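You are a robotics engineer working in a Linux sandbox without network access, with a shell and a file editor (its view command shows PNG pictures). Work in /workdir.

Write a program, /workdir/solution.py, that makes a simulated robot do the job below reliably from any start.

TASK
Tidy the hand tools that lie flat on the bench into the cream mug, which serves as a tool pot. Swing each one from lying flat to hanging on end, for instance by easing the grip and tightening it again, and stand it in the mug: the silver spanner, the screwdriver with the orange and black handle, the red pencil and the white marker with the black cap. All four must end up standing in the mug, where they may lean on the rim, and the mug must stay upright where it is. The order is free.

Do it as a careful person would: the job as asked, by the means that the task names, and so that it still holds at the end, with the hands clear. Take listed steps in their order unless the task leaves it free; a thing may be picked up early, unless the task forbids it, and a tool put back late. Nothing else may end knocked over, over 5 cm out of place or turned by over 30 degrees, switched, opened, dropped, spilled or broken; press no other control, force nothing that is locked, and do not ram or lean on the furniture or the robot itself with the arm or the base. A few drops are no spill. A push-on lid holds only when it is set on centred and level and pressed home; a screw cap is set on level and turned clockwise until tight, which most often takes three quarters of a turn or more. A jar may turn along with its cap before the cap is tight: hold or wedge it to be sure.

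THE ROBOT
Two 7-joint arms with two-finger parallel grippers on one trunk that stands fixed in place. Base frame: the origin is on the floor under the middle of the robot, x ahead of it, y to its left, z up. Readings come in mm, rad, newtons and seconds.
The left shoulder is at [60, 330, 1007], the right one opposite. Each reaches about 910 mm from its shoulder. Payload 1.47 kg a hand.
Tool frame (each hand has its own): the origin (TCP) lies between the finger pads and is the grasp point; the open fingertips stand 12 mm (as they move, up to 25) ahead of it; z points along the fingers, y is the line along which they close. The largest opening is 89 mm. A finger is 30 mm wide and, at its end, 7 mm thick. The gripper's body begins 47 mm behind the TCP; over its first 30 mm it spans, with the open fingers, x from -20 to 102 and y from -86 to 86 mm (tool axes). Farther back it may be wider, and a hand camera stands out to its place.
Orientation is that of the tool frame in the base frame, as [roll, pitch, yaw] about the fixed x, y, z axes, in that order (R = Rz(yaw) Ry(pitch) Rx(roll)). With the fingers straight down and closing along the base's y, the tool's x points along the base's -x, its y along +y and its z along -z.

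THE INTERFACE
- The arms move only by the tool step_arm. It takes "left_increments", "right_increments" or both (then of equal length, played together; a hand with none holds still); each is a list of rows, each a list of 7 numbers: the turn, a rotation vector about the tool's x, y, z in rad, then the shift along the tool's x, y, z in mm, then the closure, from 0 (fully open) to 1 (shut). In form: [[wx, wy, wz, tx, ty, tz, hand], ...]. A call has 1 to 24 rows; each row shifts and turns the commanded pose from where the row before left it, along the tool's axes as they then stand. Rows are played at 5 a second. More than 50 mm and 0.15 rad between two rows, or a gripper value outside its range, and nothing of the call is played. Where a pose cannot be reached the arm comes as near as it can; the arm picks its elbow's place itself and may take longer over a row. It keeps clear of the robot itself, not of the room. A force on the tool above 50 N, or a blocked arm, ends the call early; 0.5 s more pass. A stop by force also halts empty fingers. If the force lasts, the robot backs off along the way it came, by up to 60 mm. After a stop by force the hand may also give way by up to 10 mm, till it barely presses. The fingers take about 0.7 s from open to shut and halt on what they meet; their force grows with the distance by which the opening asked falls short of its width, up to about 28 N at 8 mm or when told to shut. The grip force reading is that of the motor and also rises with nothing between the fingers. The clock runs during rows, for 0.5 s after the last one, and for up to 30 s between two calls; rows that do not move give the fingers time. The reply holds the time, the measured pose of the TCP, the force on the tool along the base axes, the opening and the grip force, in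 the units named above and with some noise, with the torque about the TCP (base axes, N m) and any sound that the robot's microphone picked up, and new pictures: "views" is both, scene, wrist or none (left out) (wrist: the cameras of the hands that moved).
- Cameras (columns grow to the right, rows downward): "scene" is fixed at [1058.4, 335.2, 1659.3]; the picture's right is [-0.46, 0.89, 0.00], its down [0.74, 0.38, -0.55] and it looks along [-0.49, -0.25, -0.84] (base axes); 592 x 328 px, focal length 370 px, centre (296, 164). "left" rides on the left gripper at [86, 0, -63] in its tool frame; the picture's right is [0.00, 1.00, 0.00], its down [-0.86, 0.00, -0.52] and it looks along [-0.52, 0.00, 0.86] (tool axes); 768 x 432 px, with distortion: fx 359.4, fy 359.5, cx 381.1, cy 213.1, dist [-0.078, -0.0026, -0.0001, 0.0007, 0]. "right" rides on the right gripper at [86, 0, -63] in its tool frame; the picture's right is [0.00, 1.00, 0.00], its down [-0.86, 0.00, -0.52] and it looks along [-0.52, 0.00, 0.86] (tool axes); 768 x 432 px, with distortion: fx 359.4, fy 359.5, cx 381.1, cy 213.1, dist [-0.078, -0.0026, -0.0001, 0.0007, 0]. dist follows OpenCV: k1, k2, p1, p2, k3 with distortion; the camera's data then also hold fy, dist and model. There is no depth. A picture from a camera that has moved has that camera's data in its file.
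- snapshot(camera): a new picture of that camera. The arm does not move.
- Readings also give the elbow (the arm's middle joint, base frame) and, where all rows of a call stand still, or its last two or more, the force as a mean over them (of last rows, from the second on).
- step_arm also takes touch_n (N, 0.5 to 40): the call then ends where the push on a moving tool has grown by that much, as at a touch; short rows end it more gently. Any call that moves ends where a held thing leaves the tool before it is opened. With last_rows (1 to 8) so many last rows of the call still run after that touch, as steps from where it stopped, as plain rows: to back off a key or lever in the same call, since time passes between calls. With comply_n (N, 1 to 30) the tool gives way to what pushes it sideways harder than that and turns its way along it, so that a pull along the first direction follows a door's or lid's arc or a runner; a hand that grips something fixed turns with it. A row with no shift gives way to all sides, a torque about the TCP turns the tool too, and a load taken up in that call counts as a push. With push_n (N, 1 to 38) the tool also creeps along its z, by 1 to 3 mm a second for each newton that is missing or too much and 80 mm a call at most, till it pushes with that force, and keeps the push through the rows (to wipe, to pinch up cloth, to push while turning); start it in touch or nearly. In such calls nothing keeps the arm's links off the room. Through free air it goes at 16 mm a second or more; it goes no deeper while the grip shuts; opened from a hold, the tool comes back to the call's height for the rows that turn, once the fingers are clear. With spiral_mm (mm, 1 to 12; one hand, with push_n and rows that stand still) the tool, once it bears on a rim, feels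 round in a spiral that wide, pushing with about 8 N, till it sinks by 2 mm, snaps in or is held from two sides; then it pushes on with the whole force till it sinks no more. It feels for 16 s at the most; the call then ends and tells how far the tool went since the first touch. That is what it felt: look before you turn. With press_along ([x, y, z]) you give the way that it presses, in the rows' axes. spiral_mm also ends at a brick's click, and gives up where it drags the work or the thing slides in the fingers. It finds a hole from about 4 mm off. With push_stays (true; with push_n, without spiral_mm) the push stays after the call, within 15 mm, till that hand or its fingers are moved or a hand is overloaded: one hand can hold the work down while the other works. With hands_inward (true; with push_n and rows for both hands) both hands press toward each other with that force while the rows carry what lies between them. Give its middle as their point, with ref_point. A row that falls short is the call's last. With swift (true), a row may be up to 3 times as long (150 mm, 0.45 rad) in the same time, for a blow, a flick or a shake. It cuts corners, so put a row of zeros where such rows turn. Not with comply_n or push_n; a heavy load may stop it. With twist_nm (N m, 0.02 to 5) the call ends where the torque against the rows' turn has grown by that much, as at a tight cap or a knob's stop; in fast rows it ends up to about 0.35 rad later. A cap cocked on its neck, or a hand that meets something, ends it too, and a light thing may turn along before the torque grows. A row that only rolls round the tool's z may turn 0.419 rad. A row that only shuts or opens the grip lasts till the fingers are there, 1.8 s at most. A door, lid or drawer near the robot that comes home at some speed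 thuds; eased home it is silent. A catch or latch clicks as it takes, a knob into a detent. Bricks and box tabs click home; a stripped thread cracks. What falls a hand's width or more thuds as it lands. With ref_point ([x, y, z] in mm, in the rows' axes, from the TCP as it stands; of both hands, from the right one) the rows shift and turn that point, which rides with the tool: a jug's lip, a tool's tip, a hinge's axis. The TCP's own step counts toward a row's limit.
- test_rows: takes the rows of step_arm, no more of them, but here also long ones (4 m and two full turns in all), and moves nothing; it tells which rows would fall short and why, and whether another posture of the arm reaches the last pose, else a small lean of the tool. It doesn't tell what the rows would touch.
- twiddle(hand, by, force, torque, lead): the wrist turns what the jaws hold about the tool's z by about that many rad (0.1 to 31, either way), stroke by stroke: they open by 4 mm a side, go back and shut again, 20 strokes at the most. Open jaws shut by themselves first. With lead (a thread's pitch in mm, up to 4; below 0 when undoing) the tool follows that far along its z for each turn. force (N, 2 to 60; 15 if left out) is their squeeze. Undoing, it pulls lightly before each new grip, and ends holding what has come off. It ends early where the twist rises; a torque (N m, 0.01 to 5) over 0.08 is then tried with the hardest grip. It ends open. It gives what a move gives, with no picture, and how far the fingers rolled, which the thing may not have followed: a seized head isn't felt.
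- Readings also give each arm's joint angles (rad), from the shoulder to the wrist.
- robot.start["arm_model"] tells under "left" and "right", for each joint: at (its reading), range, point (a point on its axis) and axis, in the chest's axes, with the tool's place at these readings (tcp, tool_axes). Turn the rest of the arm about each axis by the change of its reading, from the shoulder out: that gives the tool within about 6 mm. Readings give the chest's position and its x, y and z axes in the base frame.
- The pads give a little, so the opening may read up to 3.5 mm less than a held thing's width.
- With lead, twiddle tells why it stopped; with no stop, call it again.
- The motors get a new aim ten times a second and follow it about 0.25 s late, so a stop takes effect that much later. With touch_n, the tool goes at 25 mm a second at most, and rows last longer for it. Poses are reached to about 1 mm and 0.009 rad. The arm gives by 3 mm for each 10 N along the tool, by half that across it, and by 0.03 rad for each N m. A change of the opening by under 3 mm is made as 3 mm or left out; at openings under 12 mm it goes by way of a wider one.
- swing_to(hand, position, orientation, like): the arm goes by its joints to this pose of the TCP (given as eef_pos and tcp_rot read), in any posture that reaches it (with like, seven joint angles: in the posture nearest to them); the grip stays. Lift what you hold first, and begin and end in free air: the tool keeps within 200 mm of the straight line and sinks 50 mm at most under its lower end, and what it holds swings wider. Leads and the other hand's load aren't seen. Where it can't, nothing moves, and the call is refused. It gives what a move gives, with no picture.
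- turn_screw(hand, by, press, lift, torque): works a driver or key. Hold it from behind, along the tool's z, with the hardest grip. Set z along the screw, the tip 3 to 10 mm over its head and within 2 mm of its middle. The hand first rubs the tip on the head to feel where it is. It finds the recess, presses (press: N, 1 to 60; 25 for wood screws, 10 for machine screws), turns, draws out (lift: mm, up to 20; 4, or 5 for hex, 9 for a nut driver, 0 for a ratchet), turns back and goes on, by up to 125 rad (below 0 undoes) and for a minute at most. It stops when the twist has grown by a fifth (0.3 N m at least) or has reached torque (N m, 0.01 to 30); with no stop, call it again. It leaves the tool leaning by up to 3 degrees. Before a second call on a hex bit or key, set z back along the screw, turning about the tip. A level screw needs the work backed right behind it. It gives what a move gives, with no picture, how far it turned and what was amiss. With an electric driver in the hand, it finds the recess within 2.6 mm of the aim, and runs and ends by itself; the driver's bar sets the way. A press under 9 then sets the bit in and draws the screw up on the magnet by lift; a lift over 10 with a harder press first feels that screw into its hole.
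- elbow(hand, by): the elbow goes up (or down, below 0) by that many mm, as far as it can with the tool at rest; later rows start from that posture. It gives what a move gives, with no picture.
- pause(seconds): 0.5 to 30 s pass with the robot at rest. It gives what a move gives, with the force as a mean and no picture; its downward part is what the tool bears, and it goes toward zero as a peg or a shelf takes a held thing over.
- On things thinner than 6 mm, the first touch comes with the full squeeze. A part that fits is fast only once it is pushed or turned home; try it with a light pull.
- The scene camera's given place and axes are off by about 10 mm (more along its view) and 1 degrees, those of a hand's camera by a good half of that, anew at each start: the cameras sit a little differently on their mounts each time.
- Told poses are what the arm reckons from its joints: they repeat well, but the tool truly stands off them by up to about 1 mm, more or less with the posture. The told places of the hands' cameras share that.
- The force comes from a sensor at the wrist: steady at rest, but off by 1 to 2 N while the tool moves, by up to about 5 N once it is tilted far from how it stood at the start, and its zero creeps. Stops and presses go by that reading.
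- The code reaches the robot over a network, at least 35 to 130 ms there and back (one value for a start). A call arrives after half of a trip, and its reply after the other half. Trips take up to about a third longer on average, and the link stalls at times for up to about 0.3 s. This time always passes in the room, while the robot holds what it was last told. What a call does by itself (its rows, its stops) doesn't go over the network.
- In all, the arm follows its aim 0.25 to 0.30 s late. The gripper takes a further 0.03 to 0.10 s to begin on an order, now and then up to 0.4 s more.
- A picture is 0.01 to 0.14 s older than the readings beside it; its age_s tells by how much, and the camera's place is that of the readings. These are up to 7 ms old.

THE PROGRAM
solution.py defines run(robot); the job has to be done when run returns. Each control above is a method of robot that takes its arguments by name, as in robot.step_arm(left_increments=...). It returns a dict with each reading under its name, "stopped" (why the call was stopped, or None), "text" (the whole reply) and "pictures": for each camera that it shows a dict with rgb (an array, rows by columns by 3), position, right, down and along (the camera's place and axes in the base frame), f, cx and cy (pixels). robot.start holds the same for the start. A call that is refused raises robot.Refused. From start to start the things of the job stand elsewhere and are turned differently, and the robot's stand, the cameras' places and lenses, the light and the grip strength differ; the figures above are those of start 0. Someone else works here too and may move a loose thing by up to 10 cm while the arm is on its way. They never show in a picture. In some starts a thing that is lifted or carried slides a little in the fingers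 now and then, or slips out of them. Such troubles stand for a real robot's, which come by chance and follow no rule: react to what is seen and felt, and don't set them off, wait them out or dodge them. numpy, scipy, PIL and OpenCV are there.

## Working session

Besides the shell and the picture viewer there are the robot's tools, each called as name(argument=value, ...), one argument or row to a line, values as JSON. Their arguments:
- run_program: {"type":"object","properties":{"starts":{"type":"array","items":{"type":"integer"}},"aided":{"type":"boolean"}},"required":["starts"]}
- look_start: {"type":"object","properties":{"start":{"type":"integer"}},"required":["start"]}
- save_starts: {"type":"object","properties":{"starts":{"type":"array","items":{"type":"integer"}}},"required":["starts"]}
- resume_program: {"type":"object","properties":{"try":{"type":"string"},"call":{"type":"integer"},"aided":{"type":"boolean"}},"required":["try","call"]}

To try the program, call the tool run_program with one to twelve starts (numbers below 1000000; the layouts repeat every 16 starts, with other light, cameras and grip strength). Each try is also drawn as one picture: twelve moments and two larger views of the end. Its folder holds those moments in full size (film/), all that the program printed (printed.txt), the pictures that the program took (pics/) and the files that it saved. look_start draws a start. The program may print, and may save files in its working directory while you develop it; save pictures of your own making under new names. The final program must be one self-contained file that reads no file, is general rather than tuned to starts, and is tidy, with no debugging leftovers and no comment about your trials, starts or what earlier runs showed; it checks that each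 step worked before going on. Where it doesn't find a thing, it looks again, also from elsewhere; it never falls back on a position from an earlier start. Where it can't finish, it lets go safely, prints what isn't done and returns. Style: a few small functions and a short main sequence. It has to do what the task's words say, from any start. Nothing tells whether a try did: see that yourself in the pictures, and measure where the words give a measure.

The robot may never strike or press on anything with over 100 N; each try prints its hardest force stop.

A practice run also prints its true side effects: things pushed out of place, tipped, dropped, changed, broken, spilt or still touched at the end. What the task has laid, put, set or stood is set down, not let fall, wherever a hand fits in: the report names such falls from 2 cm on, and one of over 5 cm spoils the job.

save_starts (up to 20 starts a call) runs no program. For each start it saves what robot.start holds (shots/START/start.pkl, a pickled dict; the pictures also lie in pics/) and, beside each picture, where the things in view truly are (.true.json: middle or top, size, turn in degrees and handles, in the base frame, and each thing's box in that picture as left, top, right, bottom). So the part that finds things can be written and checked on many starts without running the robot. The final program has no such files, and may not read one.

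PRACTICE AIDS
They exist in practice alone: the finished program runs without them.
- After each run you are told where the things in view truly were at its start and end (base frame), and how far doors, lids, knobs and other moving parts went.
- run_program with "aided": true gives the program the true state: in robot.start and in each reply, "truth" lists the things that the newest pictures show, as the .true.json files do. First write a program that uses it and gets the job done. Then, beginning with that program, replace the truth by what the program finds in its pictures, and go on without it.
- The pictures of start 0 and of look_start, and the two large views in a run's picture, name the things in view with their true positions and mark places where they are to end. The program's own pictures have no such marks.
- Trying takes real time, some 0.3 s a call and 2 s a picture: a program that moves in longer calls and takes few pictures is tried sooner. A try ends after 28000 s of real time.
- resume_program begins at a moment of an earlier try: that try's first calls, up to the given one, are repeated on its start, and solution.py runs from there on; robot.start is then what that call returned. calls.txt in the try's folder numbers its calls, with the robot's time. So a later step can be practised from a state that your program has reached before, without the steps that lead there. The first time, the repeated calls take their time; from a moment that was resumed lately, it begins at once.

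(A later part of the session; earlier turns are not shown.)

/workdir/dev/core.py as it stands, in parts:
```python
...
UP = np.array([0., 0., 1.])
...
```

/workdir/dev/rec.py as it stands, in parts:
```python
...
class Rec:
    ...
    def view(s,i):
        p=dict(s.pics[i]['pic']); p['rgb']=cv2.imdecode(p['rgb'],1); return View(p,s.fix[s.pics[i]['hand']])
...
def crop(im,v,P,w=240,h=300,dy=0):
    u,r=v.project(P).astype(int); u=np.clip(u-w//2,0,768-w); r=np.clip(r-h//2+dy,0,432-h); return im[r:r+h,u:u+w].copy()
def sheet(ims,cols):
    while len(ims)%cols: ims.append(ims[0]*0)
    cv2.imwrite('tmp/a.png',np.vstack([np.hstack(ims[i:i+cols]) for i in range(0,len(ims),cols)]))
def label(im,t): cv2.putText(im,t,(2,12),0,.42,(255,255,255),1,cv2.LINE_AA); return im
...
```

run_program(
  starts=[2,3,5,7,8,9,10,11,12,13,14,15],
  aided=true,
)

```text
start 2: the program ran to its end; ended at 303 s after 173 calls; force stops 0; side effects: none; picture: runs/008_start2/film.png
truly, at the start (base frame, mm): spanner middle [560.0, 150.0, 754.0], turned -98.0 degrees; mug middle [684.0, 54.0, 797.0], turned 159.0 degrees; cross screwdriver middle [587.0, -146.0, 765.0], turned 165.0 degrees; pencil middle [658.0, 294.0, 754.0], turned -118.0 degrees; whiteboard marker middle [677.0, -226.0, 759.0], turned -90.0 degrees; black marker cap middle [620.0, -226.0, 759.0], turned -90.0 degrees
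truly, at the end (base frame, mm): spanner middle [695.0, 80.0, 842.0], turned -63.0 degrees; mug middle [684.0, 54.0, 797.0], turned 159.0 degrees; cross screwdriver middle [689.0, 35.0, 858.0], turned -109.0 degrees; pencil middle [671.0, 42.0, 838.0], turned -111.0 degrees; whiteboard marker middle [719.0, 51.0, 834.0], turned 47.0 degrees; black marker cap middle [718.0, 52.0, 777.0], turned 47.0 degrees
truly, parts that move: home key slides from 0 (shut) to 2 (open) mm: -0 at the start, -0 to -0 on the way, -0 at the end; tilt down key slides from 0 (shut) to 2 (open) mm: -0 at the start, -0 to -0 on the way, -0 at the end; shutter key slides from 0 (shut) to 2 (open) mm: -0 at the start, -0 to -0 on the way, -0 at the end; elbow down key slides from 0 (shut) to 2 (open) mm: -0 at the start, -0 to -0 on the way, -0 at the end; tilt up key slides from 0 (shut) to 2 (open) mm: -0 at the start, -0 to -0 on the way, -0 at the end; elbow up key slides from 0 (shut) to 2 (open) mm: -0 at the start, -0 to -0 on the way, -0 at the end; lift down key slides from 0 (shut) to 2 (open) mm: -0 at the start, -0 to -0 on the way, -0 at the end; parts scale tare button slides from 0 (shut) to 2 (open) mm: -0 at the start, -0 to -0 on the way, -0 at the end
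All four tools stand in the mug.

start 3: the program ran to its end; ended at 477 s after 272 calls; force stops 0; side effects: spanner on the floor; spanner was dropped, not set down; picture: runs/008_start3/film.png
truly, at the start (base frame, mm): spanner middle [408.0, 231.0, 754.0], turned 41.0 degrees; mug middle [511.0, 23.0, 797.0], turned -51.0 degrees; cross screwdriver middle [404.0, -171.0, 765.0], turned -84.0 degrees; pencil middle [566.0, 359.0, 754.0], turned -96.0 degrees; whiteboard marker middle [527.0, -276.0, 759.0], turned -90.0 degrees; black marker cap middle [470.0, -276.0, 759.0], turned -90.0 degrees; short printed finger link middle [675.0, 205.0, 754.0], turned -114.0 degrees; thumb nut middle [650.0, 60.0, 764.0], turned -63.0 degrees
truly, at the end (base frame, mm): mug middle [511.0, 23.0, 797.0], turned -51.0 degrees; cross screwdriver middle [400.0, -177.0, 765.0], turned -86.0 degrees; pencil middle [506.0, 18.0, 829.0], turned -79.0 degrees; whiteboard marker middle [519.0, 44.0, 834.0], turned 41.0 degrees; parts scale tare button middle [639.0, -415.0, 769.0], slid to -0.0 (shut 0.0, open 2.0); home key middle [647.0, 454.0, 778.0], slid to -0.0 (shut 0.0, open 2.0); tilt down key middle [647.0, 482.0, 778.0], slid to -0.0 (shut 0.0, open 2.0); elbow down key middle [647.0, 510.0, 778.0], slid to -0.0 (shut 0.0, open 2.0); shutter key middle [681.0, 454.0, 778.0], slid to -0.0 (shut 0.0, open 2.0)
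truly, parts that move: parts scale tare button slides from 0 (shut) to 2 (open) mm: -0 at the start, -0 to -0 on the way, -0 at the end; home key slides from 0 (shut) to 2 (open) mm: -0 at the start, -0 to -0 on the way, -0 at the end; shutter key slides from 0 (shut) to 2 (open) mm: -0 at the start, -0 to -0 on the way, -0 at the end; tilt down key slides from 0 (shut) to 2 (open) mm: -0 at the start, -0 to -0 on the way, -0 at the end; tilt up key slides from 0 (shut) to 2 (open) mm: -0 at the start, -0 to -0 on the way, -0 at the end; elbow down key slides from 0 (shut) to 2 (open) mm: -0 at the start, -0 to -0 on the way, -0 at the end; elbow up key slides from 0 (shut) to 2 (open) mm: -0 at the start, -0 to -0 on the way, -0 at the end; lift down key slides from 0 (shut) to 2 (open) mm: -0 at the start, -0 to -0 on the way, -0 at the end
spanner: it slipped out of the fingers
screwdriver: it slipped out of the fingers
Not seen standing in the mug: screwdriver, spanner.

start 5: the program ran to its end; ended at 422 s after 235 calls; force stops 0; side effects: none; picture: runs/008_start5/film.png
truly, at the start (base frame, mm): spanner middle [531.0, 200.0, 754.0], turned -100.0 degrees; mug middle [699.0, 43.0, 797.0], turned 96.0 degrees; cross screwdriver middle [641.0, -196.0, 765.0], turned 163.0 degrees; pencil middle [674.0, 230.0, 754.0], turned 59.0 degrees; whiteboard marker middle [677.0, -276.0, 759.0], turned -90.0 degrees; black marker cap middle [620.0, -276.0, 759.0], turned -90.0 degrees
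truly, at the end (base frame, mm): spanner middle [683.0, 14.0, 832.0], turned 58.0 degrees; mug middle [699.0, 43.0, 797.0], turned 96.0 degrees; cross screwdriver middle [713.0, 2.0, 857.0], turned -36.0 degrees; pencil middle [688.0, 3.0, 831.0], turned 103.0 degrees; whiteboard marker middle [719.0, 31.0, 834.0], turned 33.0 degrees
truly, parts that move: home key slides from 0 (shut) to 2 (open) mm: -0 at the start, -0 to -0 on the way, -0 at the end; tilt down key slides from 0 (shut) to 2 (open) mm: -0 at the start, -0 to -0 on the way, -0 at the end; shutter key slides from 0 (shut) to 2 (open) mm: -0 at the start, -0 to -0 on the way, -0 at the end; elbow down key slides from 0 (shut) to 2 (open) mm: -0 at the start, -0 to -0 on the way, -0 at the end; tilt up key slides from 0 (shut) to 2 (open) mm: -0 at the start, -0 to -0 on the way, -0 at the end; lift down key slides from 0 (shut) to 2 (open) mm: -0 at the start, -0 to -0 on the way, -0 at the end; elbow up key slides from 0 (shut) to 2 (open) mm: -0 at the start, -0 to -0 on the way, -0 at the end; lens focus ring turns from 0 (shut) to 120 (open) degrees: 0 at the start, 0 to 0 on the way, 0 at the end
All four tools stand in the mug.

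start 7: the program ran to its end; ended at 546 s after 334 calls; force stops 0; side effects: none; picture: runs/008_start7/film.png
truly, at the start (base frame, mm): spanner middle [580.0, 155.0, 754.0], turned 82.0 degrees; mug middle [710.0, -84.0, 797.0], turned 14.0 degrees; cross screwdriver middle [602.0, -279.0, 765.0], turned 82.0 degrees; pencil middle [718.0, 229.0, 754.0], turned 173.0 degrees; whiteboard marker middle [727.0, -276.0, 759.0], turned -90.0 degrees
truly, at the end (base frame, mm): spanner middle [679.0, -59.0, 843.0], turned -82.0 degrees; mug middle [710.0, -84.0, 797.0], turned 14.0 degrees; cross screwdriver middle [685.0, -107.0, 858.0], turned -112.0 degrees; pencil middle [668.0, -106.0, 839.0], turned -85.0 degrees; whiteboard marker middle [711.0, -78.0, 813.0], turned 113.0 degrees
truly, parts that move: home key slides from 0 (shut) to 2 (open) mm: -0 at the start, -0 to -0 on the way, -0 at the end; tilt down key slides from 0 (shut) to 2 (open) mm: -0 at the start, -0 to -0 on the way, -0 at the end; shutter key slides from 0 (shut) to 2 (open) mm: -0 at the start, -0 to -0 on the way, -0 at the end; elbow down key slides from 0 (shut) to 2 (open) mm: -0 at the start, -0 to -0 on the way, -0 at the end; tilt up key slides from 0 (shut) to 2 (open) mm: -0 at the start, -0 to -0 on the way, -0 at the end; lift down key slides from 0 (shut) to 2 (open) mm: -0 at the start, -0 to -0 on the way, -0 at the end; elbow up key slides from 0 (shut) to 2 (open) mm: -0 at the start, -0 to -0 on the way, -0 at the end; pan right key slides from 0 (shut) to 2 (open) mm: -0 at the start, -0 to -0 on the way, -0 at the end
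pencil: the fingers did not close on it
All four tools stand in the mug.

start 8: the program ran to its end; ended at 301 s after 168 calls; force stops 0; side effects: none; picture: runs/008_start8/film.png
truly, at the start (base frame, mm): spanner middle [638.0, 290.0, 754.0], turned -82.0 degrees; mug middle [688.0, 15.0, 797.0], turned -21.0 degrees; cross screwdriver middle [550.0, -294.0, 765.0], turned 87.0 degrees; pencil middle [752.0, 264.0, 754.0], turned -64.0 degrees; whiteboard marker middle [677.0, -276.0, 759.0], turned -90.0 degrees
truly, at the end (base frame, mm): spanner middle [668.0, 52.0, 843.0], turned -79.0 degrees; mug middle [688.0, 15.0, 797.0], turned -21.0 degrees; cross screwdriver middle [663.0, 9.0, 858.0], turned -108.0 degrees; pencil middle [644.0, 10.0, 835.0], turned 77.0 degrees; whiteboard marker middle [689.0, 31.0, 834.0], turned 38.0 degrees
truly, parts that move: home key slides from 0 (shut) to 2 (open) mm: -0 at the start, -0 to -0 on the way, -0 at the end; tilt down key slides from 0 (shut) to 2 (open) mm: -0 at the start, -0 to -0 on the way, -0 at the end; shutter key slides from 0 (shut) to 2 (open) mm: -0 at the start, -0 to -0 on the way, -0 at the end; elbow down key slides from 0 (shut) to 2 (open) mm: -0 at the start, -0 to -0 on the way, -0 at the end; tilt up key slides from 0 (shut) to 2 (open) mm: -0 at the start, -0 to -0 on the way, -0 at the end; lift down key slides from 0 (shut) to 2 (open) mm: -0 at the start, -0 to -0 on the way, -0 at the end; elbow up key slides from 0 (shut) to 2 (open) mm: -0 at the start, -0 to -0 on the way, -0 at the end; lens focus ring turns from 0 (shut) to 120 (open) degrees: 0 at the start, 0 to 0 on the way, 0 at the end
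All four tools stand in the mug.

start 9: the program ran to its end; ended at 378 s after 206 calls; force stops 0; side effects: none; picture: runs/008_start9/film.png
truly, at the start (base frame, mm): spanner middle [614.0, 204.0, 754.0], turned 83.0 degrees; mug middle [705.0, 111.0, 797.0], turned 99.0 degrees; cross screwdriver middle [562.0, -194.0, 765.0], turned 92.0 degrees; pencil middle [765.0, 353.0, 754.0], turned -132.0 degrees; whiteboard marker middle [677.0, -276.0, 759.0], turned -90.0 degrees; black marker cap middle [620.0, -276.0, 759.0], turned -90.0 degrees
truly, at the end (base frame, mm): spanner middle [702.0, 124.0, 844.0], turned 99.0 degrees; mug middle [705.0, 111.0, 797.0], turned 99.0 degrees; cross screwdriver middle [697.0, 80.0, 858.0], turned -105.0 degrees; pencil middle [677.0, 90.0, 842.0], turned -123.0 degrees; whiteboard marker middle [727.0, 100.0, 834.0], turned 43.0 degrees
truly, parts that move: home key slides from 0 (shut) to 2 (open) mm: -0 at the start, -0 to -0 on the way, -0 at the end; tilt down key slides from 0 (shut) to 2 (open) mm: -0 at the start, -0 to -0 on the way, -0 at the end; shutter key slides from 0 (shut) to 2 (open) mm: -0 at the start, -0 to -0 on the way, -0 at the end; elbow down key slides from 0 (shut) to 2 (open) mm: -0 at the start, -0 to -0 on the way, -0 at the end; tilt up key slides from 0 (shut) to 2 (open) mm: -0 at the start, -0 to -0 on the way, -0 at the end; lift down key slides from 0 (shut) to 2 (open) mm: -0 at the start, -0 to -0 on the way, -0 at the end; elbow up key slides from 0 (shut) to 2 (open) mm: -0 at the start, -0 to -0 on the way, -0 at the end; lens focus ring turns from 0 (shut) to 120 (open) degrees: 0 at the start, 0 to 0 on the way, 0 at the end
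pencil: it is held too low to reach the bottom of the mug
All four tools stand in the mug.

start 10: the program ran to its end; ended at 309 s after 168 calls; force stops 0; side effects: none; picture: runs/008_start10/film.png
truly, at the start (base frame, mm): spanner middle [521.0, 305.0, 754.0], turned -98.0 degrees; mug middle [628.0, 187.0, 797.0], turned 161.0 degrees; cross screwdriver middle [480.0, -96.0, 765.0], turned -104.0 degrees; pencil middle [687.0, 407.0, 754.0], turned 34.0 degrees; whiteboard marker middle [627.0, -176.0, 759.0], turned -90.0 degrees
truly, at the end (base frame, mm): spanner middle [637.0, 213.0, 843.0], turned -79.0 degrees; mug middle [628.0, 187.0, 797.0], turned 161.0 degrees; cross screwdriver middle [633.0, 168.0, 858.0], turned -97.0 degrees; pencil middle [613.0, 177.0, 842.0], turned -120.0 degrees; whiteboard marker middle [663.0, 188.0, 834.0], turned 47.0 degrees; black marker cap middle [662.0, 188.0, 777.0], turned 47.0 degrees
truly, parts that move: home key slides from 0 (shut) to 2 (open) mm: -0 at the start, -0 to -0 on the way, -0 at the end; shutter key slides from 0 (shut) to 2 (open) mm: -0 at the start, -0 to -0 on the way, -0 at the end; tilt down key slides from 0 (shut) to 2 (open) mm: -0 at the start, -0 to -0 on the way, -0 at the end; tilt up key slides from 0 (shut) to 2 (open) mm: -0 at the start, -0 to -0 on the way, -0 at the end; elbow down key slides from 0 (shut) to 2 (open) mm: -0 at the start, -0 to -0 on the way, -0 at the end; lens focus ring turns from 0 (shut) to 120 (open) degrees: 0 at the start, 0 to 0 on the way, 0 at the end; camera head turns from 0 (shut) to 40 (open) degrees: 0 at the start, 0 to 0 on the way, 0 at the end; tight bore of the green idler wheel slides from 0 (shut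) to 5 (open) mm: 0 at the start, 0 to 0 on the way, 0 at the end
All four tools stand in the mug.

start 11: the program ran to its end; ended at 331 s after 196 calls; force stops 0; side effects: none; picture: runs/008_start11/film.png
truly, at the start (base frame, mm): spanner middle [576.0, 313.0, 754.0], turned 104.0 degrees; mug middle [640.0, 39.0, 797.0], turned -114.0 degrees; cross screwdriver middle [493.0, -148.0, 765.0], turned 87.0 degrees; pencil middle [620.0, 176.0, 754.0], turned -15.0 degrees; whiteboard marker middle [627.0, -276.0, 759.0], turned -90.0 degrees; black marker cap middle [570.0, -276.0, 759.0], turned -90.0 degrees
truly, at the end (base frame, mm): spanner middle [639.0, 87.0, 843.0], turned -80.0 degrees; mug middle [640.0, 39.0, 797.0], turned -114.0 degrees; cross screwdriver middle [633.0, 41.0, 858.0], turned -97.0 degrees; pencil middle [616.0, 52.0, 842.0], turned 71.0 degrees; whiteboard marker middle [664.0, 63.0, 834.0], turned 43.0 degrees; black marker cap middle [663.0, 64.0, 777.0], turned 43.0 degrees
truly, parts that move: home key slides from 0 (shut) to 2 (open) mm: -0 at the start, -0 to -0 on the way, -0 at the end; tilt down key slides from 0 (shut) to 2 (open) mm: -0 at the start, -0 to -0 on the way, -0 at the end; shutter key slides from 0 (shut) to 2 (open) mm: -0 at the start, -0 to -0 on the way, -0 at the end; elbow down key slides from 0 (shut) to 2 (open) mm: -0 at the start, -0 to -0 on the way, -0 at the end; tilt up key slides from 0 (shut) to 2 (open) mm: -0 at the start, -0 to -0 on the way, -0 at the end; elbow up key slides from 0 (shut) to 2 (open) mm: -0 at the start, -0 to -0 on the way, -0 at the end; lift down key slides from 0 (shut) to 2 (open) mm: -0 at the start, -0 to -0 on the way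, -0 at the end; lens focus ring turns from 0 (shut) to 120 (open) degrees: 0 at the start, 0 to 0 on the way, 0 at the end
spanner: it slipped out of the fingers
All four tools stand in the mug.

start 12: the program ran to its end; ended at 643 s after 364 calls; force stops 0; side effects: none; picture: runs/008_start12/film.png
truly, at the start (base frame, mm): spanner middle [487.0, 394.0, 754.0], turned 102.0 degrees; mug middle [618.0, 51.0, 797.0], turned 14.0 degrees; cross screwdriver middle [540.0, -150.0, 765.0], turned -90.0 degrees; pencil middle [664.0, 419.0, 754.0], turned 108.0 degrees; whiteboard marker middle [627.0, -176.0, 759.0], turned -90.0 degrees; black marker cap middle [570.0, -175.0, 759.0], turned -90.0 degrees
truly, at the end (base frame, mm): spanner middle [587.0, 31.0, 829.0], turned 58.0 degrees; mug middle [618.0, 51.0, 797.0], turned 14.0 degrees; cross screwdriver middle [579.0, -124.0, 765.0], turned 84.0 degrees; pencil middle [610.0, 23.0, 834.0], turned 107.0 degrees; whiteboard marker middle [623.0, 45.0, 834.0], turned 44.0 degrees
truly, parts that move: home key slides from 0 (shut) to 2 (open) mm: -0 at the start, -0 to -0 on the way, -0 at the end; shutter key slides from 0 (shut) to 2 (open) mm: -0 at the start, -0 to -0 on the way, -0 at the end; tilt down key slides from 0 (shut) to 2 (open) mm: -0 at the start, -0 to -0 on the way, -0 at the end; tilt up key slides from 0 (shut) to 2 (open) mm: -0 at the start, -0 to -0 on the way, -0 at the end; elbow down key slides from 0 (shut) to 2 (open) mm: -0 at the start, -0 to -0 on the way, -0 at the end; camera head turns from 0 (shut) to 40 (open) degrees: 0 at the start, 0 to 0 on the way, 0 at the end; tight bore of the green idler wheel slides from 0 (shut) to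 5 (open) mm: 0 at the start, 0 to 0 on the way, 0 at the end; parts scale tare button slides from 0 (shut) to 2 (open) mm: -0 at the start, -0 to -0 on the way, -0 at the end
screwdriver: it slipped out of the fingers
screwdriver: it slipped out of the fingers
screwdriver: a finger came down on something
screwdriver: a finger came down on something
spanner: the fingers did not close on it
screwdriver: a finger came down on something
screwdriver: a finger came down on something
screwdriver: a finger came down on something
screwdriver: a finger came down on something
Not seen standing in the mug: screwdriver.

start 13: the program ran to its end; ended at 386 s after 207 calls; force stops 0; side effects: none; picture: runs/008_start13/film.png
truly, at the start (base frame, mm): spanner middle [565.0, 400.0, 754.0], turned -92.0 degrees; mug middle [617.0, 122.0, 797.0], turned -59.0 degrees; cross screwdriver middle [540.0, -200.0, 765.0], turned -90.0 degrees; pencil middle [674.0, 296.0, 754.0], turned 58.0 degrees; whiteboard marker middle [627.0, -226.0, 759.0], turned -90.0 degrees; black marker cap middle [570.0, -226.0, 759.0], turned -90.0 degrees
truly, at the end (base frame, mm): spanner middle [598.0, 169.0, 843.0], turned -78.0 degrees; mug middle [617.0, 122.0, 797.0], turned -59.0 degrees; cross screwdriver middle [604.0, 123.0, 858.0], turned -97.0 degrees; pencil middle [586.0, 119.0, 836.0], turned -84.0 degrees; whiteboard marker middle [627.0, 150.0, 834.0], turned 50.0 degrees; black marker cap middle [626.0, 150.0, 777.0], turned 50.0 degrees
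truly, parts that move: home key slides from 0 (shut) to 2 (open) mm: -0 at the start, -0 to -0 on the way, -0 at the end; shutter key slides from 0 (shut) to 2 (open) mm: -0 at the start, -0 to -0 on the way, -0 at the end; tilt down key slides from 0 (shut) to 2 (open) mm: -0 at the start, -0 to -0 on the way, -0 at the end; tilt up key slides from 0 (shut) to 2 (open) mm: -0 at the start, -0 to -0 on the way, -0 at the end; elbow down key slides from 0 (shut) to 2 (open) mm: -0 at the start, -0 to -0 on the way, -0 at the end; elbow up key slides from 0 (shut) to 2 (open) mm: -0 at the start, -0 to -0 on the way, -0 at the end; lens focus ring turns from 0 (shut) to 120 (open) degrees: 0 at the start, 0 to 0 on the way, 0 at the end; camera head turns from 0 (shut) to 40 (open) degrees: 0 at the start, 0 to 0 on the way, 0 at the end
All four tools stand in the mug.

start 14: the program ran to its end; ended at 785 s after 462 calls; force stops 0; side effects: none; picture: runs/008_start14/film.png
truly, at the start (base frame, mm): spanner middle [556.0, 321.0, 754.0], turned -76.0 degrees; mug middle [662.0, 52.0, 797.0], turned -80.0 degrees; cross screwdriver middle [590.0, -150.0, 765.0], turned -90.0 degrees; pencil middle [690.0, 430.0, 754.0], turned -131.0 degrees; whiteboard marker middle [677.0, -176.0, 759.0], turned -90.0 degrees
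truly, at the end (base frame, mm): spanner middle [656.0, 101.0, 844.0], turned 98.0 degrees; mug middle [662.0, 52.0, 797.0], turned -80.0 degrees; cross screwdriver middle [647.0, 57.0, 858.0], turned -100.0 degrees; pencil middle [630.0, 67.0, 836.0], turned 64.0 degrees; whiteboard marker middle [677.0, 77.0, 834.0], turned 38.0 degrees
truly, parts that move: home key slides from 0 (shut) to 2 (open) mm: -0 at the start, -0 to -0 on the way, -0 at the end; shutter key slides from 0 (shut) to 2 (open) mm: -0 at the start, -0 to -0 on the way, -0 at the end; tilt down key slides from 0 (shut) to 2 (open) mm: -0 at the start, -0 to -0 on the way, -0 at the end; tilt up key slides from 0 (shut) to 2 (open) mm: -0 at the start, -0 to -0 on the way, -0 at the end; elbow down key slides from 0 (shut) to 2 (open) mm: -0 at the start, -0 to -0 on the way, -0 at the end; parts scale tare button slides from 0 (shut) to 2 (open) mm: -0 at the start, -0 to -0 on the way, -0 at the end; tight bore of the green idler wheel slides from 0 (shut) to 5 (open) mm: 0 at the start, 0 to 0 on the way, 0 at the end; lens focus ring turns from 0 (shut) to 120 (open) degrees: 0 at the start, 0 to 0 on the way, 0 at the end
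spanner: the fingers did not close on it
spanner: it slipped out of the fingers
Not seen standing in the mug: screwdriver, spanner.

start 15: the program ran to its end; ended at 351 s after 204 calls; force stops 0; side effects: none; picture: runs/008_start15/film.png
truly, at the start (base frame, mm): spanner middle [603.0, 211.0, 754.0], turned 163.0 degrees; mug middle [647.0, -52.0, 797.0], turned -126.0 degrees; cross screwdriver middle [598.0, -194.0, 765.0], turned -6.0 degrees; pencil middle [773.0, 146.0, 754.0], turned 5.0 degrees; whiteboard marker middle [677.0, -276.0, 759.0], turned -90.0 degrees; black marker cap middle [620.0, -276.0, 759.0], turned -90.0 degrees
truly, at the end (base frame, mm): spanner middle [648.0, -6.0, 843.0], turned -75.0 degrees; mug middle [647.0, -52.0, 797.0], turned -126.0 degrees; cross screwdriver middle [648.0, -53.0, 858.0], turned -97.0 degrees; pencil middle [630.0, -51.0, 837.0], turned 88.0 degrees; whiteboard marker middle [677.0, -30.0, 834.0], turned 31.0 degrees
truly, parts that move: home key slides from 0 (shut) to 2 (open) mm: -0 at the start, -0 to -0 on the way, -0 at the end; tilt down key slides from 0 (shut) to 2 (open) mm: -0 at the start, -0 to -0 on the way, -0 at the end; shutter key slides from 0 (shut) to 2 (open) mm: -0 at the start, -0 to -0 on the way, -0 at the end; elbow down key slides from 0 (shut) to 2 (open) mm: -0 at the start, -0 to -0 on the way, -0 at the end; tilt up key slides from 0 (shut) to 2 (open) mm: -0 at the start, -0 to -0 on the way, -0 at the end; lift down key slides from 0 (shut) to 2 (open) mm: -0 at the start, -0 to -0 on the way, -0 at the end; elbow up key slides from 0 (shut) to 2 (open) mm: -0 at the start, -0 to -0 on the way, -0 at the end; pan right key slides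 from 0 (shut) to 2 (open) mm: -0 at the start, -0 to -0 on the way, -0 at the end
All four tools stand in the mug.
```

```bash
cd /workdir; grep -v '      ' runs/008_start3/log.txt | cut -c1-170 | head -90
```

```text
 14   25.4 calibrate [ 5.   5.9 16.8] [-0.5 -0.4  0.3] (1.8s)
 14   25.4 find_lying marker [0, 1, 2, 3] 0.13 mid [417. 236. 759.] ax [76. 65.  0.] err [-109.6  512.4    0. ] (3.8s)
 14   25.4 find_lying screwdriver [0, 1, 2, 3] 0.15 mid [623. 741. 766.] ax [  -0. -100.    0.] err [218.8 912.2   0.5] (5.9s)
 14   25.4 find_lying pencil [0, 1, 2, 3] 0.66 mid [566. 357. 754.] ax [  9. 100.   0.] err [-0.1 -1.5  0. ] (2.4s)
 14   25.4 find_lying spanner [0, 1, 2, 3] 0.43 mid [407. 229. 754.] ax [-76. -64.   0.] err [-1.2 -2.1  0. ] (2.2s)
 26   52.3 calibrate [-2.8  1.5 13.8] [-0.   0.   0.1] (2.5s)
 26   52.3 find_lying marker [4, 5, 6, 7] 0.63 mid [ 528. -275.  759.] ax [100.   0.   0.] err [1.1 0.9 0. ] (2.6s)
 26   52.3 find_lying screwdriver [4, 5, 6, 7] 0.27 mid [ 406. -169.  766.] ax [ 15. -99.   0.] err [2.1 2.1 0.5] (2.6s)
 26   52.3 find_lying pencil [4, 5, 6, 7] 0.29 mid [567. 353. 754.] ax [ 10. 100.   0.] err [ 0.7 -6.4  0. ] (2.1s)
 26   52.3 find_lying spanner [4, 5, 6, 7] 0.18 mid [ 494. -280.  754.] ax [100.   3.   0.] err [  86.4 -510.6    0. ] (1.4s)
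 26   52.3 find_mug [0, 1, 2, 3, 4, 5, 6, 7] 0.26 [501.   33.6 750. ] err [ 1. -3.] (0.7s)
 26   52.3 find_handle -51 true -51.0 (0.0s)
 26   52.3 plan_grasp right (123, False) [ 570.8 -275.1  775. ] yaw 0 (0.0s)
 30   63.0 find_lying marker [8] 0.89 mid [ 526. -278.  759.] ax [100.   1.   0.] err [-1.2 -2.   0. ] (0.4s)
 30   63.0 plan_grasp right (123, False) [ 568.5 -277.6  775. ] yaw 0 (0.0s)
 34   69.2 plan_carry [array([ 569., -277.,  830.]), array([ 569., -277.,  830.]), array([ 481., -206.,  830.])] (0.0s)
 39   81.8 find_mug [9] 0.52 [500.7  38.1 750. ] err [0.7 1.5] (0.1s)
 41   83.2 find_held marker [9, 10] 0.47 reach 121 pivot -4 depth 15 mid [ 489. -124.  948.] ax [ -1.  -7. 100.] err [-0.2 -1.1  1.7] (0.4s)
 43   84.4 find_held marker [9, 11] 0.50 reach 117 pivot -2 depth 19 mid [491. -94. 948.] ax [ -0.   3. 100.] err [0.1 0.7 4.3] (0.4s)
 43   84.4 plan_slot [18.  8.  0.] swerve 0.0 (0.0s)
 45   86.7 find_held marker [9, 12] 0.50 reach 122 pivot -3 depth 17 mid [518.  47. 942.] ax [  1.   3. 100.] err [0.1 0.3 0.8] (0.4s)
 45   86.7 find_mug [12] 0.45 [500.1  38.4 750. ] err [0.1 1.8] (0.1s)
 47   94.2 lower True foot [ 0.1 -1.6 -1. ] (9.2s)
 63  113.1 find_mug [13, 14, 15] 0.60 [500.1  35.7 750. ] err [ 0.1 -0.9] (0.2s)
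 63  113.1 find_handle -51 true -51.0 (0.0s)
 63  113.1 find_standing marker [13, 14, 15] 0.59 mid [519.  42. 837.] ax [  6.   3. 100.] err [-0.3 -2.5  3.1] (0.4s)
 74  130.4 find_lying screwdriver [16, 17, 18, 19] 0.13 mid [411. 226. 766.] ax [79. 61.  0.] err [  6.8 397.    0.5] (1.4s)
 74  130.4 find_lying pencil [16, 17, 18, 19] 0.64 mid [566. 357. 754.] ax [ 10. 100.   0.] err [-0.1 -1.6  0. ] (1.0s)
 74  130.4 find_lying spanner [16, 17, 18, 19] 0.42 mid [406. 229. 754.] ax [-75. -66.   0.] err [-2.3 -2.1  0. ] (1.1s)
 85  150.7 find_lying screwdriver [20, 21, 22, 23] 0.25 mid [ 406. -169.  766.] ax [ 14. -99.   0.] err [2.3 2.2 0.5] (1.3s)
 85  150.7 find_lying pencil [20, 21, 22, 23] 0.28 mid [565. 349. 754.] ax [  7. 100.   0.] err [-1.4 -9.9  0. ] (1.9s)
 85  150.7 find_lying spanner [20, 21, 22, 23] 0.07 mid [409. 223. 754.] ax [77. 63.  0.] err [ 1.5 -7.5  0. ] (1.2s)
 96  170.5 find_lying screwdriver [24, 25, 26, 27] 0.22 mid [ 405. -172.  766.] ax [ 14. -99.   0.] err [ 1.2 -0.7  0.5] (1.5s)
 96  170.5 find_lying pencil [24, 25, 26, 27] 0.75 mid [566. 358. 754.] ax [ 10. 100.   0.] err [ 0.3 -1.1  0. ] (1.0s)
 96  170.5 find_lying spanner [24, 25, 26, 27] 0.56 mid [406. 229. 754.] ax [-76. -66.   0.] err [-1.6 -1.6  0. ] (1.0s)
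107  191.1 find_lying screwdriver [28, 29, 30, 31] 0.30 mid [ 404. -168.  766.] ax [ 12. -99.   0.] err [-0.1  2.9  0.5] (1.2s)
107  191.1 find_lying pencil [28, 29, 30, 31] 0.56 mid [565. 353. 754.] ax [ 10. 100.   0.] err [-0.9 -6.1  0. ] (1.0s)
107  191.1 find_lying spanner [28, 29, 30, 31] 0.26 mid [393. 212. 754.] ax [77. 63.  0.] err [-14.8 -18.6   0. ] (1.2s)
118  212.1 find_lying screwdriver [32, 33, 34, 35] 0.14 mid [635. 647. 766.] ax [100.   1.   0.] err [231.3 817.8   0.5] (2.4s)
118  212.1 find_lying pencil [32, 33, 34, 35] 0.87 mid [566. 357. 754.] ax [  9. 100.   0.] err [-0.  -2.1  0. ] (1.0s)
118  212.1 find_lying spanner [32, 33, 34, 35] 0.44 mid [406. 229. 754.] ax [-75. -66.   0.] err [-1.7 -2.3  0. ] (1.1s)
129  232.2 find_lying screwdriver [36, 37, 38, 39] 0.27 mid [ 407. -170.  766.] ax [ 14. -99.   0.] err [3.5 1.1 0.5] (1.3s)
129  232.2 find_lying pencil [36, 37, 38, 39] 0.14 mid [968. 223. 754.] ax [-99. -15.   0.] err [ 401.7 -135.8    0. ] (1.5s)
129  232.2 find_lying spanner [36, 37, 38, 39] 0.09 mid [ 721. -123.  754.] ax [   0. -100.    0.] err [ 312.8 -353.6    0. ] (1.8s)
129  232.2 plan_grasp left (147, True) [560.6 297.7 775. ] yaw -95 (0.0s)
133  241.8 find_lying pencil [40] 0.94 mid [566. 359. 754.] ax [ 10. 100.   0.] err [-0.2 -0.2  0. ] (0.3s)
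133  241.8 plan_grasp left (147, True) [559.9 299.6 775. ] yaw -95 (0.0s)
137  248.2 plan_carry [array([560., 300., 830.]), array([560., 300., 830.]), array([457., 272., 830.])] (0.0s)
142  258.6 find_mug [41] 0.60 [499.2  35.3 750. ] err [-0.8 -1.3] (0.1s)
144  259.9 find_held pencil [41, 42] 0.73 reach 156 pivot -14 depth 29 mid [473. 174. 953.] ax [  4. -24. -97.] err [ 1.8 -2.3 -2.2] (0.8s)
146  261.5 find_held pencil [41, 43] 0.72 reach 156 pivot -14 depth 29 mid [475. 168. 952.] ax [  -1.   -0. -100.] err [ 1.4 -2.3 -2.6] (0.5s)
146  261.5 plan_slot [-22.   6.   0.] swerve 0.0 (0.9s)
148  264.7 find_held pencil [41, 44] 0.68 reach 156 pivot -14 depth 29 mid [477.  40. 949.] ax [   0.   -1. -100.] err [ 1.5 -2.2 -2.7] (0.5s)
148  264.7 find_mug [44] 0.60 [499.3  35.2 750. ] err [-0.7 -1.4] (0.1s)
150  272.8 lower True foot [ 0.8  0.5 -3.1] (12.8s)
166  291.5 find_mug [45, 46, 47] 0.51 [499.7  36.2 750. ] err [-0.3 -0.4] (0.3s)
166  291.5 find_handle -48 true -51.0 (0.0s)
166  291.5 find_standing marker [45, 46, 47] 0.51 mid [518.  42. 837.] ax [  4.   4. 100.] err [-0.7 -1.6  3.1] (0.6s)
166  291.5 find_standing pencil [45, 46, 47] 0.70 mid [506.  17. 828.] ax [-13.  57. -81.] err [-0.5 -0.8 -1.2] (0.5s)
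166  291.5 plan_grasp left (126, False) [377.7 203.7 775. ] yaw -138 (0.0s)
170  300.0 find_lying spanner [48] 0.68 mid [409. 232. 754.] ax [-75. -66.   0.] err [1.1 0.8 0. ] (0.3s)
170  300.0 plan_grasp left (126, False) [380.6 206.7 775. ] yaw -138 (0.0s)
174  306.5 plan_carry [array([380., 206., 830.]), array([380., 206., 830.]), array([456., 272., 830.])] (0.0s)
179  317.1 find_mug [49] 0.59 [499.3  35.2 750. ] err [-0.7 -1.4] (0.1s)
181  319.2 find_held spanner [49, 50] 0.28 reach 125 pivot -1 depth 24 mid [470. 194. 954.] ax [ -0.   2. 100.] err [ 1.9 -3.2  1.1] (0.4s)
183  320.5 find_held spanner [49, 51] 0.21 reach 141 pivot -9 depth -2 mid [472. 186. 937.] ax [-2. 14. 99.] err [  4.6 -13.    1.9] (0.5s)
184  322.0 PRINT spanner: it slipped out of the fingers
201  349.7 find_lying screwdriver [52, 53, 54, 55] 0.14 mid [623. 741. 766.] ax [  -0. -100.    0.] err [218.9 912.2   0.5] (1.8s)
201  349.7 find_lying spanner [52, 53, 54, 55] 0.14 mid [747. 211. 754.] ax [-80.  60.   0.] err [ 389.3 -134.9  750. ] (1.1s)
212  370.7 find_lying screwdriver [56, 57, 58, 59] 0.23 mid [ 406. -169.  766.] ax [ 14. -99.   0.] err [2.3 1.7 0.5] (1.4s)
212  370.7 find_lying spanner [56, 57, 58, 59] 0.10 mid [ 722. -125.  754.] ax [  -0. -100.    0.] err [ 363.5 -470.9  750. ] (1.1s)
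223  389.3 find_lying screwdriver [60, 61, 62, 63] 0.21 mid [ 405. -172.  766.] ax [ 12. -99.   0.] err [ 1.4 -0.8  0.5] (1.3s)
223  389.3 find_lying spanner [60, 61, 62, 63] 0.11 mid [747. 210. 754.] ax [-78.  62.   0.] err [ 389.3 -136.3  750. ] (1.0s)
234  408.9 find_lying screwdriver [64, 65, 66, 67] 0.34 mid [ 404. -168.  766.] ax [ 12. -99.   0.] err [0.4 3.3 0.5] (1.3s)
234  408.9 find_lying spanner [64, 65, 66, 67] 0.12 mid [ 722. -150.  754.] ax [  1. 100.   0.] err [ 364.2 -496.   750. ] (1.0s)
245  427.6 find_lying screwdriver [68, 69, 70, 71] 0.19 mid [937. 659. 766.] ax [ -0. 100.   0.] err [533.  829.6   0.5] (1.5s)
245  427.6 find_lying spanner [68, 69, 70, 71] 0.19 mid [747. 210. 754.] ax [-79.  62.   0.] err [ 388.9 -136.   750. ] (1.1s)
256  448.4 find_lying screwdriver [72, 73, 74, 75] 0.32 mid [ 407. -170.  766.] ax [ 14. -99.   0.] err [3.2 0.9 0.5] (1.3s)
256  448.4 find_lying spanner [72, 73, 74, 75] 0.11 mid [608. 103. 754.] ax [ 47. -88.   0.] err [ 249.5 -243.2  750. ] (1.1s)
256  448.4 plan_grasp right (129, False) [ 407.7 -195.6  775. ] yaw -83 (0.0s)
260  457.7 find_lying screwdriver [76] 0.61 mid [ 402. -170.  766.] ax [ 11. -99.   0.] err [-1.9  1.4  0.5] (0.4s)
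260  457.7 plan_grasp right (129, False) [ 405.1 -197.6  775. ] yaw -83 (0.0s)
264  465.1 plan_carry [array([ 405., -197.,  830.]), array([ 405., -197.,  830.]), array([ 481., -204.,  830.])] (0.0s)
265  466.4 PRINT screwdriver: it slipped out of the fingers
272  476.6 PRINT Not seen standing in the mug: screwdriver, spanner.
```

View /workdir/runs/008_start3/film.png

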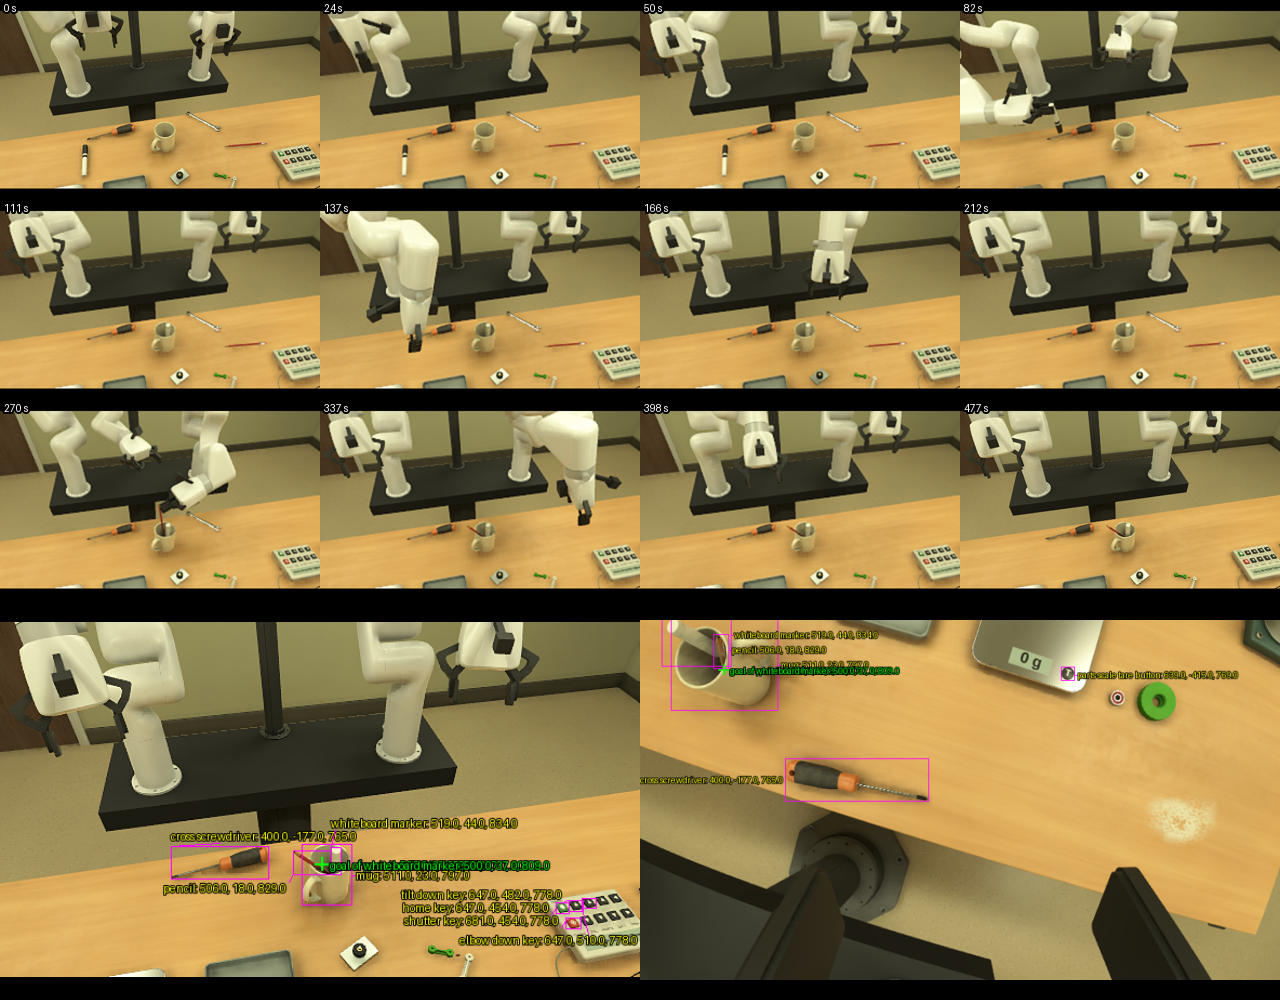

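```bash
cd /workdir; for s in 3 11 12 14; do echo == $s; grep -B12 'slipped' runs/008_start$s/log.txt | grep -v 'find_lying\|plan_' | sed 's/ q \[[^]]*\] elb [0-9]*//' | cut -c1-190; done; echo; grep -B8 -A12 'too low' runs/008_start9/log.txt | sed 's/ q \[[^]]*\] elb [0-9]*//' | cut -c1-190
```

```text
== 3
174  306.5       step_ l [380 206 776] w 13.3 F [ 0.  0. -0.]  
175  309.3       step_ l [455 274 889] w 13.3 F [ 0.  0. -2.]  
176  310.2       elbow l [455 273 889] w 13.3 F [ 0.  0. -1.]  
177  313.4       step_ l [454 293 992] w 13.3 F [-1.  2. -3.]  
178  317.1       step_ r [ 313   13 1024] w 88.4 F [-0.  0. -1.]  
179  317.1 find_mug [49] 0.59 [499.3  35.2 750. ] err [-0.7 -1.4] (0.1s)
180  319.2       step_ l [466 218 991] w 13.3 F [-1.  2. -3.]  
181  319.2 find_held spanner [49, 50] 0.28 reach 125 pivot -1 depth 24 mid [470. 194. 954.] ax [ -0.   2. 100.] err [ 1.9 -3.2  1.1] (0.4s)
182  320.5       step_ l [471 192 989] w 15.1 F [-1.  2. -4.]  
183  320.5 find_held spanner [49, 51] 0.21 reach 141 pivot -9 depth -2 mid [472. 186. 937.] ax [-2. 14. 99.] err [  4.6 -13.    1.9] (0.5s)
184  322.0       step_ l [463 236 991] w 5.5 F [-1.  2. -3.]  
184  322.0 PRINT spanner: it slipped out of the fingers
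--
257  452.0       step_ r [ 402 -330 1102] w 19.7 F [-1.  0. -0.]  
258  456.1       step_ r [ 408 -196 1009] w 19.7 F [-1. -0.  0.]  
259  457.7       step_ r [ 406 -195  855] w 19.7 F [-0.  0.  0.]  
261  459.2       step_ r [ 406 -199  820] w 19.7 F [-1.  0.  0.]  
262  461.1       step_ r [ 405 -197  785] w 19.7 F [-1.  0.  0.]  
263  463.1       step_ r [ 405 -197  777] w 19.7 F [-1. -0.  1.] STOP stopped in row 6 (right hand): the force on the tool changed 
264  465.1       step_ r [ 405 -197  777] w 6.1 F [-1.  0.  0.]  
265  466.4       step_ r [ 408 -198  830] w 0.0 F [-1.  0.  0.] STOP stopped in row 5 (right hand): the held thing left the tool; 
265  466.4 PRINT screwdriver: it slipped out of the fingers
== 11
134  238.3       step_ l [ 585  278 1010] w 25.6 F [0. 0. 0.]  
135  240.7       step_ l [585 275 855] w 25.6 F [0. 0. 0.]  
137  242.1       step_ l [584 279 819] w 25.6 F [0. 0. 0.]  
138  244.1       step_ l [584 278 785] w 25.6 F [0. 0. 0.]  
139  246.2       step_ l [586 278 776] w 25.6 F [0. 0. 1.] STOP stopped in row 8 (left hand): the force on the tool changed  
140  247.2       step_ l [586 278 776] w 13.2 F [-0.  0.  0.]  
141  249.4       step_ l [566 282 890] w 13.2 F [-0.  0. -1.]  
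142  250.3       elbow l [568 282 890] w 13.2 F [-0.  0. -1.]  
143  251.8       step_ l [565 290 928] w 0.0 F [ 1.  2. -1.] STOP stopped in row 5 (left hand): the held thing left the tool;  
143  251.8 PRINT spanner: it slipped out of the fingers
== 12
 64  123.8       step_ r [ 541 -176  854] w 20.4 F [-0. -1. -0.]  
 66  125.5       step_ r [ 541 -176  821] w 20.4 F [ 0. -0.  0.]  
 67  127.8       step_ r [ 541 -178  785] w 20.4 F [ 0. -0. -0.]  
 68  129.7       step_ r [ 540 -178  777] w 20.4 F [ 0. -0.  0.] STOP stopped in row 6 (right hand): the force on the tool changed 
 69  130.9       step_ r [ 540 -178  777] w 6.1 F [-1. -0.  0.]  
 70  136.4       step_ r [ 557 -186  830] w 6.1 F [-0.  0. -1.]  
 71  139.0       step_ r [ 563 -190  890] w 6.1 F [ 0.  0. -1.]  
 72  139.9       elbow r [ 563 -190  890] w 6.1 F [ 0.  0. -1.]  
 73  141.7       step_ r [ 561 -192  931] w 0.0 F [ 0. -0. -0.] STOP stopped in row 6 (right hand): the held thing left the tool; 
 73  141.7 PRINT screwdriver: it slipped out of the fingers
--
104  197.9       step_ r [ 564 -114 1011] w 19.5 F [0. 0. 0.]  
105  199.6       step_ r [ 562 -115  855] w 19.5 F [0. 0. 0.]  
107  201.1       step_ r [ 561 -111  820] w 19.5 F [ 0.  0. -0.]  
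108  203.2       step_ r [ 561 -112  785] w 19.5 F [ 0.  0. -0.]  
109  205.1       step_ r [ 561 -111  777] w 19.5 F [-0.  0.  0.] STOP stopped in row 6 (right hand): the force on the tool changed 
110  206.1       step_ r [ 561 -111  777] w 6.1 F [ 0.  0. -0.]  
111  208.5       step_ r [ 563 -189  890] w 6.1 F [ 0.  0. -1.]  
112  209.5       elbow r [ 563 -189  890] w 6.1 F [ 0.  1. -1.]  
113  212.2       step_ r [ 563 -196  975] w 0.0 F [ 0.  0. -0.] STOP stopped in row 11 (right hand): the held thing left the tool 
113  212.2 PRINT screwdriver: it slipped out of the fingers
== 14
161  294.6       step_ l [ 401  330 1101] w 26.4 F [ 0. -0. -0.]  
162  297.4       step_ l [ 647  253 1010] w 26.4 F [ 0. -0.  0.]  
163  299.0       step_ l [647 252 855] w 26.4 F [ 0. -0.  0.]  
165  300.4       step_ l [647 252 820] w 26.4 F [0. 0. 0.]  
166  302.6       step_ l [647 253 785] w 26.4 F [ 0. -0.  0.]  
167  304.7       step_ l [646 254 775] w 26.4 F [0. 0. 0.] STOP stopped in row 8 (left hand): the force on the tool changed  
168  305.7       step_ l [646 253 775] w 14.8 F [ 0. -0.  0.]  
169  307.3       step_ l [616 270 830] w 0.0 F [ 1. -0.  0.] STOP stopped in row 5 (left hand): the held thing left the tool;  
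169  307.3 PRINT spanner: it slipped out of the fingers

110  200.5       step_ r [ 500   86 1024] w 88.8 F [2. 4. 5.]  
111  200.5 find_mug [24] 0.54 [708.6  92.6 750. ] err [ 0.9 -1.1] (0.1s)
112  201.9       step_ l [ 633  263 1012] w 6.7 F [ 0.  1. -0.]  
113  201.9 find_held pencil [24, 25] 0.49 reach 71 pivot 0 depth 23 mid [ 643.  242. 1029.] ax [  -0.    1. -100.] err [ 0.6 -1.2  3.9] (1.0s)
114  208.0       step_ l [688 309 829] w 6.7 F [ 0.  0. -0.]  
115  209.2       step_ l [726 308 829] w 6.7 F [-0.  0.  0.]  
116  212.9       step_ l [729 309 775] w 6.7 F [-2.  1.  4.]  
117  214.4       step_ l [729 309 775] w 20.7 F [-0.  0.  0.]  
117  214.4 PRINT pencil: it is held too low to reach the bottom of the mug
118  216.7       step_ l [ 710  310 1007] w 20.7 F [-0.  0.  0.]  
119  220.8       step_ l [ 401  330 1100] w 20.7 F [ 0.  0. -0.]  
120  222.0       step_ l [ 401  330 1100] w 88.8 F [ 0.  0. -0.]  
121  223.0       elbow l [ 401  330 1100] w 88.8 F [-0.  0. -0.]  
122  227.0       step_ r [ 402 -330 1102] w 88.8 F [0. 2. 2.]  
123  228.7       step_ r [ 401 -331 1102] w 88.8 F [0. 1. 2.]  
124  229.6       elbow r [ 401 -331 1102] w 88.8 F [0. 1. 2.]  
125  233.1       step_ l [ 626  295 1022] w 88.8 F [-0.  0. -0.]  
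127  236.2       step_ l [ 549  261 1061] w 88.8 F [ 0.  0. -0.]  
129  239.4       step_ l [ 553  301 1007] w 88.8 F [-0.  0. -0.]  
131  242.0       step_ l [ 589  176 1010] w 88.8 F [-0.  0. -0.]  
133  244.5       step_ l [ 401  332 1098] w 88.8 F [-0.  0. -0.]  
```

```bash
cd /workdir; cat > tmp/x.py <<'E'
import sys; sys.path.insert(0,'dev')
from rec import *
ims=[]
for run,ids in [('008_start3',[42,44,50,51]),('008_start9',None)]:
    R=Rec('runs/'+run)
    for c in R.calls:
        if c['kind']=='held' and (c['ids'][1] in ids if ids else c['tool']=='pencil'):
            v=R.view(c['ids'][1]); im=v.picture['rgb'][...,::-1].copy(); pose=c['r'][0]
            ims.append(label(cv2.resize(crop(im,v,c['place']-UP*35,130,300),None,fx=2,fy=2,interpolation=cv2.INTER_CUBIC),R.name+' %d'%c['ids'][1]))
sheet(ims,8)
E
python3 tmp/x.py; grep -h find_held runs/008_start*/log.txt | awk '{print $4,$7,$9,$11,$13}' | sort | awk '{a[$1]=a[$1] "  " $2 "/" $3 "/" $4 "/" $5} END{for(k in a) print k, a[k]}'
```

```text
pencil   0.49/71/0/23  0.50/147/1/24  0.52/121/0/21  0.52/144/1/24  0.53/147/-0/23  0.57/150/0/21  0.59/146/-0/21  0.59/148/-2/20  0.60/149/-1/21  0.60/150/-1/19  0.62/118/0/23  0.62/118/1/23  0.62/148/-1/21  0.62/149/0/21  0.64/144/1/24  0.66/146/0/26  0.66/147/-0/23  0.66/149/-1/21  0.66/149/1/25  0.66/150/1/24  0.68/147/0/23  0.68/156/-14/29  0.69/144/1/23  0.70/146/1/25  0.71/152/0/18  0.72/156/-14/29  0.73/156/-14/29
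spanner   0.21/141/-9/-2  0.27/109/-0/20  0.27/130/1/19  0.28/125/-1/24  0.29/126/-1/22  0.30/123/-1/21  0.30/126/-0/19  0.30/126/-1/21  0.31/118/-1/21  0.31/128/-1/21  0.32/116/-1/15  0.32/122/-0/21  0.32/124/-1/21  0.32/125/-1/21  0.32/126/-0/20  0.32/126/-1/21  0.33/117/-2/21  0.33/127/-1/22  0.35/125/-2/21  0.36/110/-2/24  0.36/111/-3/23  0.36/120/1/22  0.36/124/0/20  0.37/110/-2/24  0.38/120/-1/17  0.38/125/0/21  0.41/111/1/20
marker   0.36/120/-1/15  0.36/123/-1/16  0.36/124/-0/17  0.39/115/2/17  0.39/121/-0/17  0.40/116/-2/13  0.40/116/0/16  0.41/115/1/19  0.41/115/4/20  0.41/118/1/18  0.41/119/1/16  0.42/117/0/15  0.42/118/1/17  0.42/122/-2/15  0.43/117/2/16  0.43/122/1/19  0.44/125/1/18  0.45/123/-4/9  0.46/119/-1/18  0.47/118/1/19  0.47/119/1/17  0.47/121/-4/15  0.48/122/-0/16  0.49/118/-0/18  0.50/117/-2/19  0.50/122/-3/17  0.51/126/-0/16
screwdriver   0.38/130/-8/17  0.38/130/-9/18  0.39/130/-8/17  0.39/132/-9/17  0.41/127/-8/17  0.42/127/-8/17  0.42/129/-9/17  0.42/130/-9/19  0.42/131/-8/17  0.42/134/-9/17  0.43/131/-8/14  0.46/124/-8/18  0.46/131/-8/16  0.46/132/-8/18  0.46/133/-8/17  0.47/129/-8/15  0.47/129/-9/16  0.47/130/-8/18  0.49/127/-8/19  0.50/133/-8/17
```

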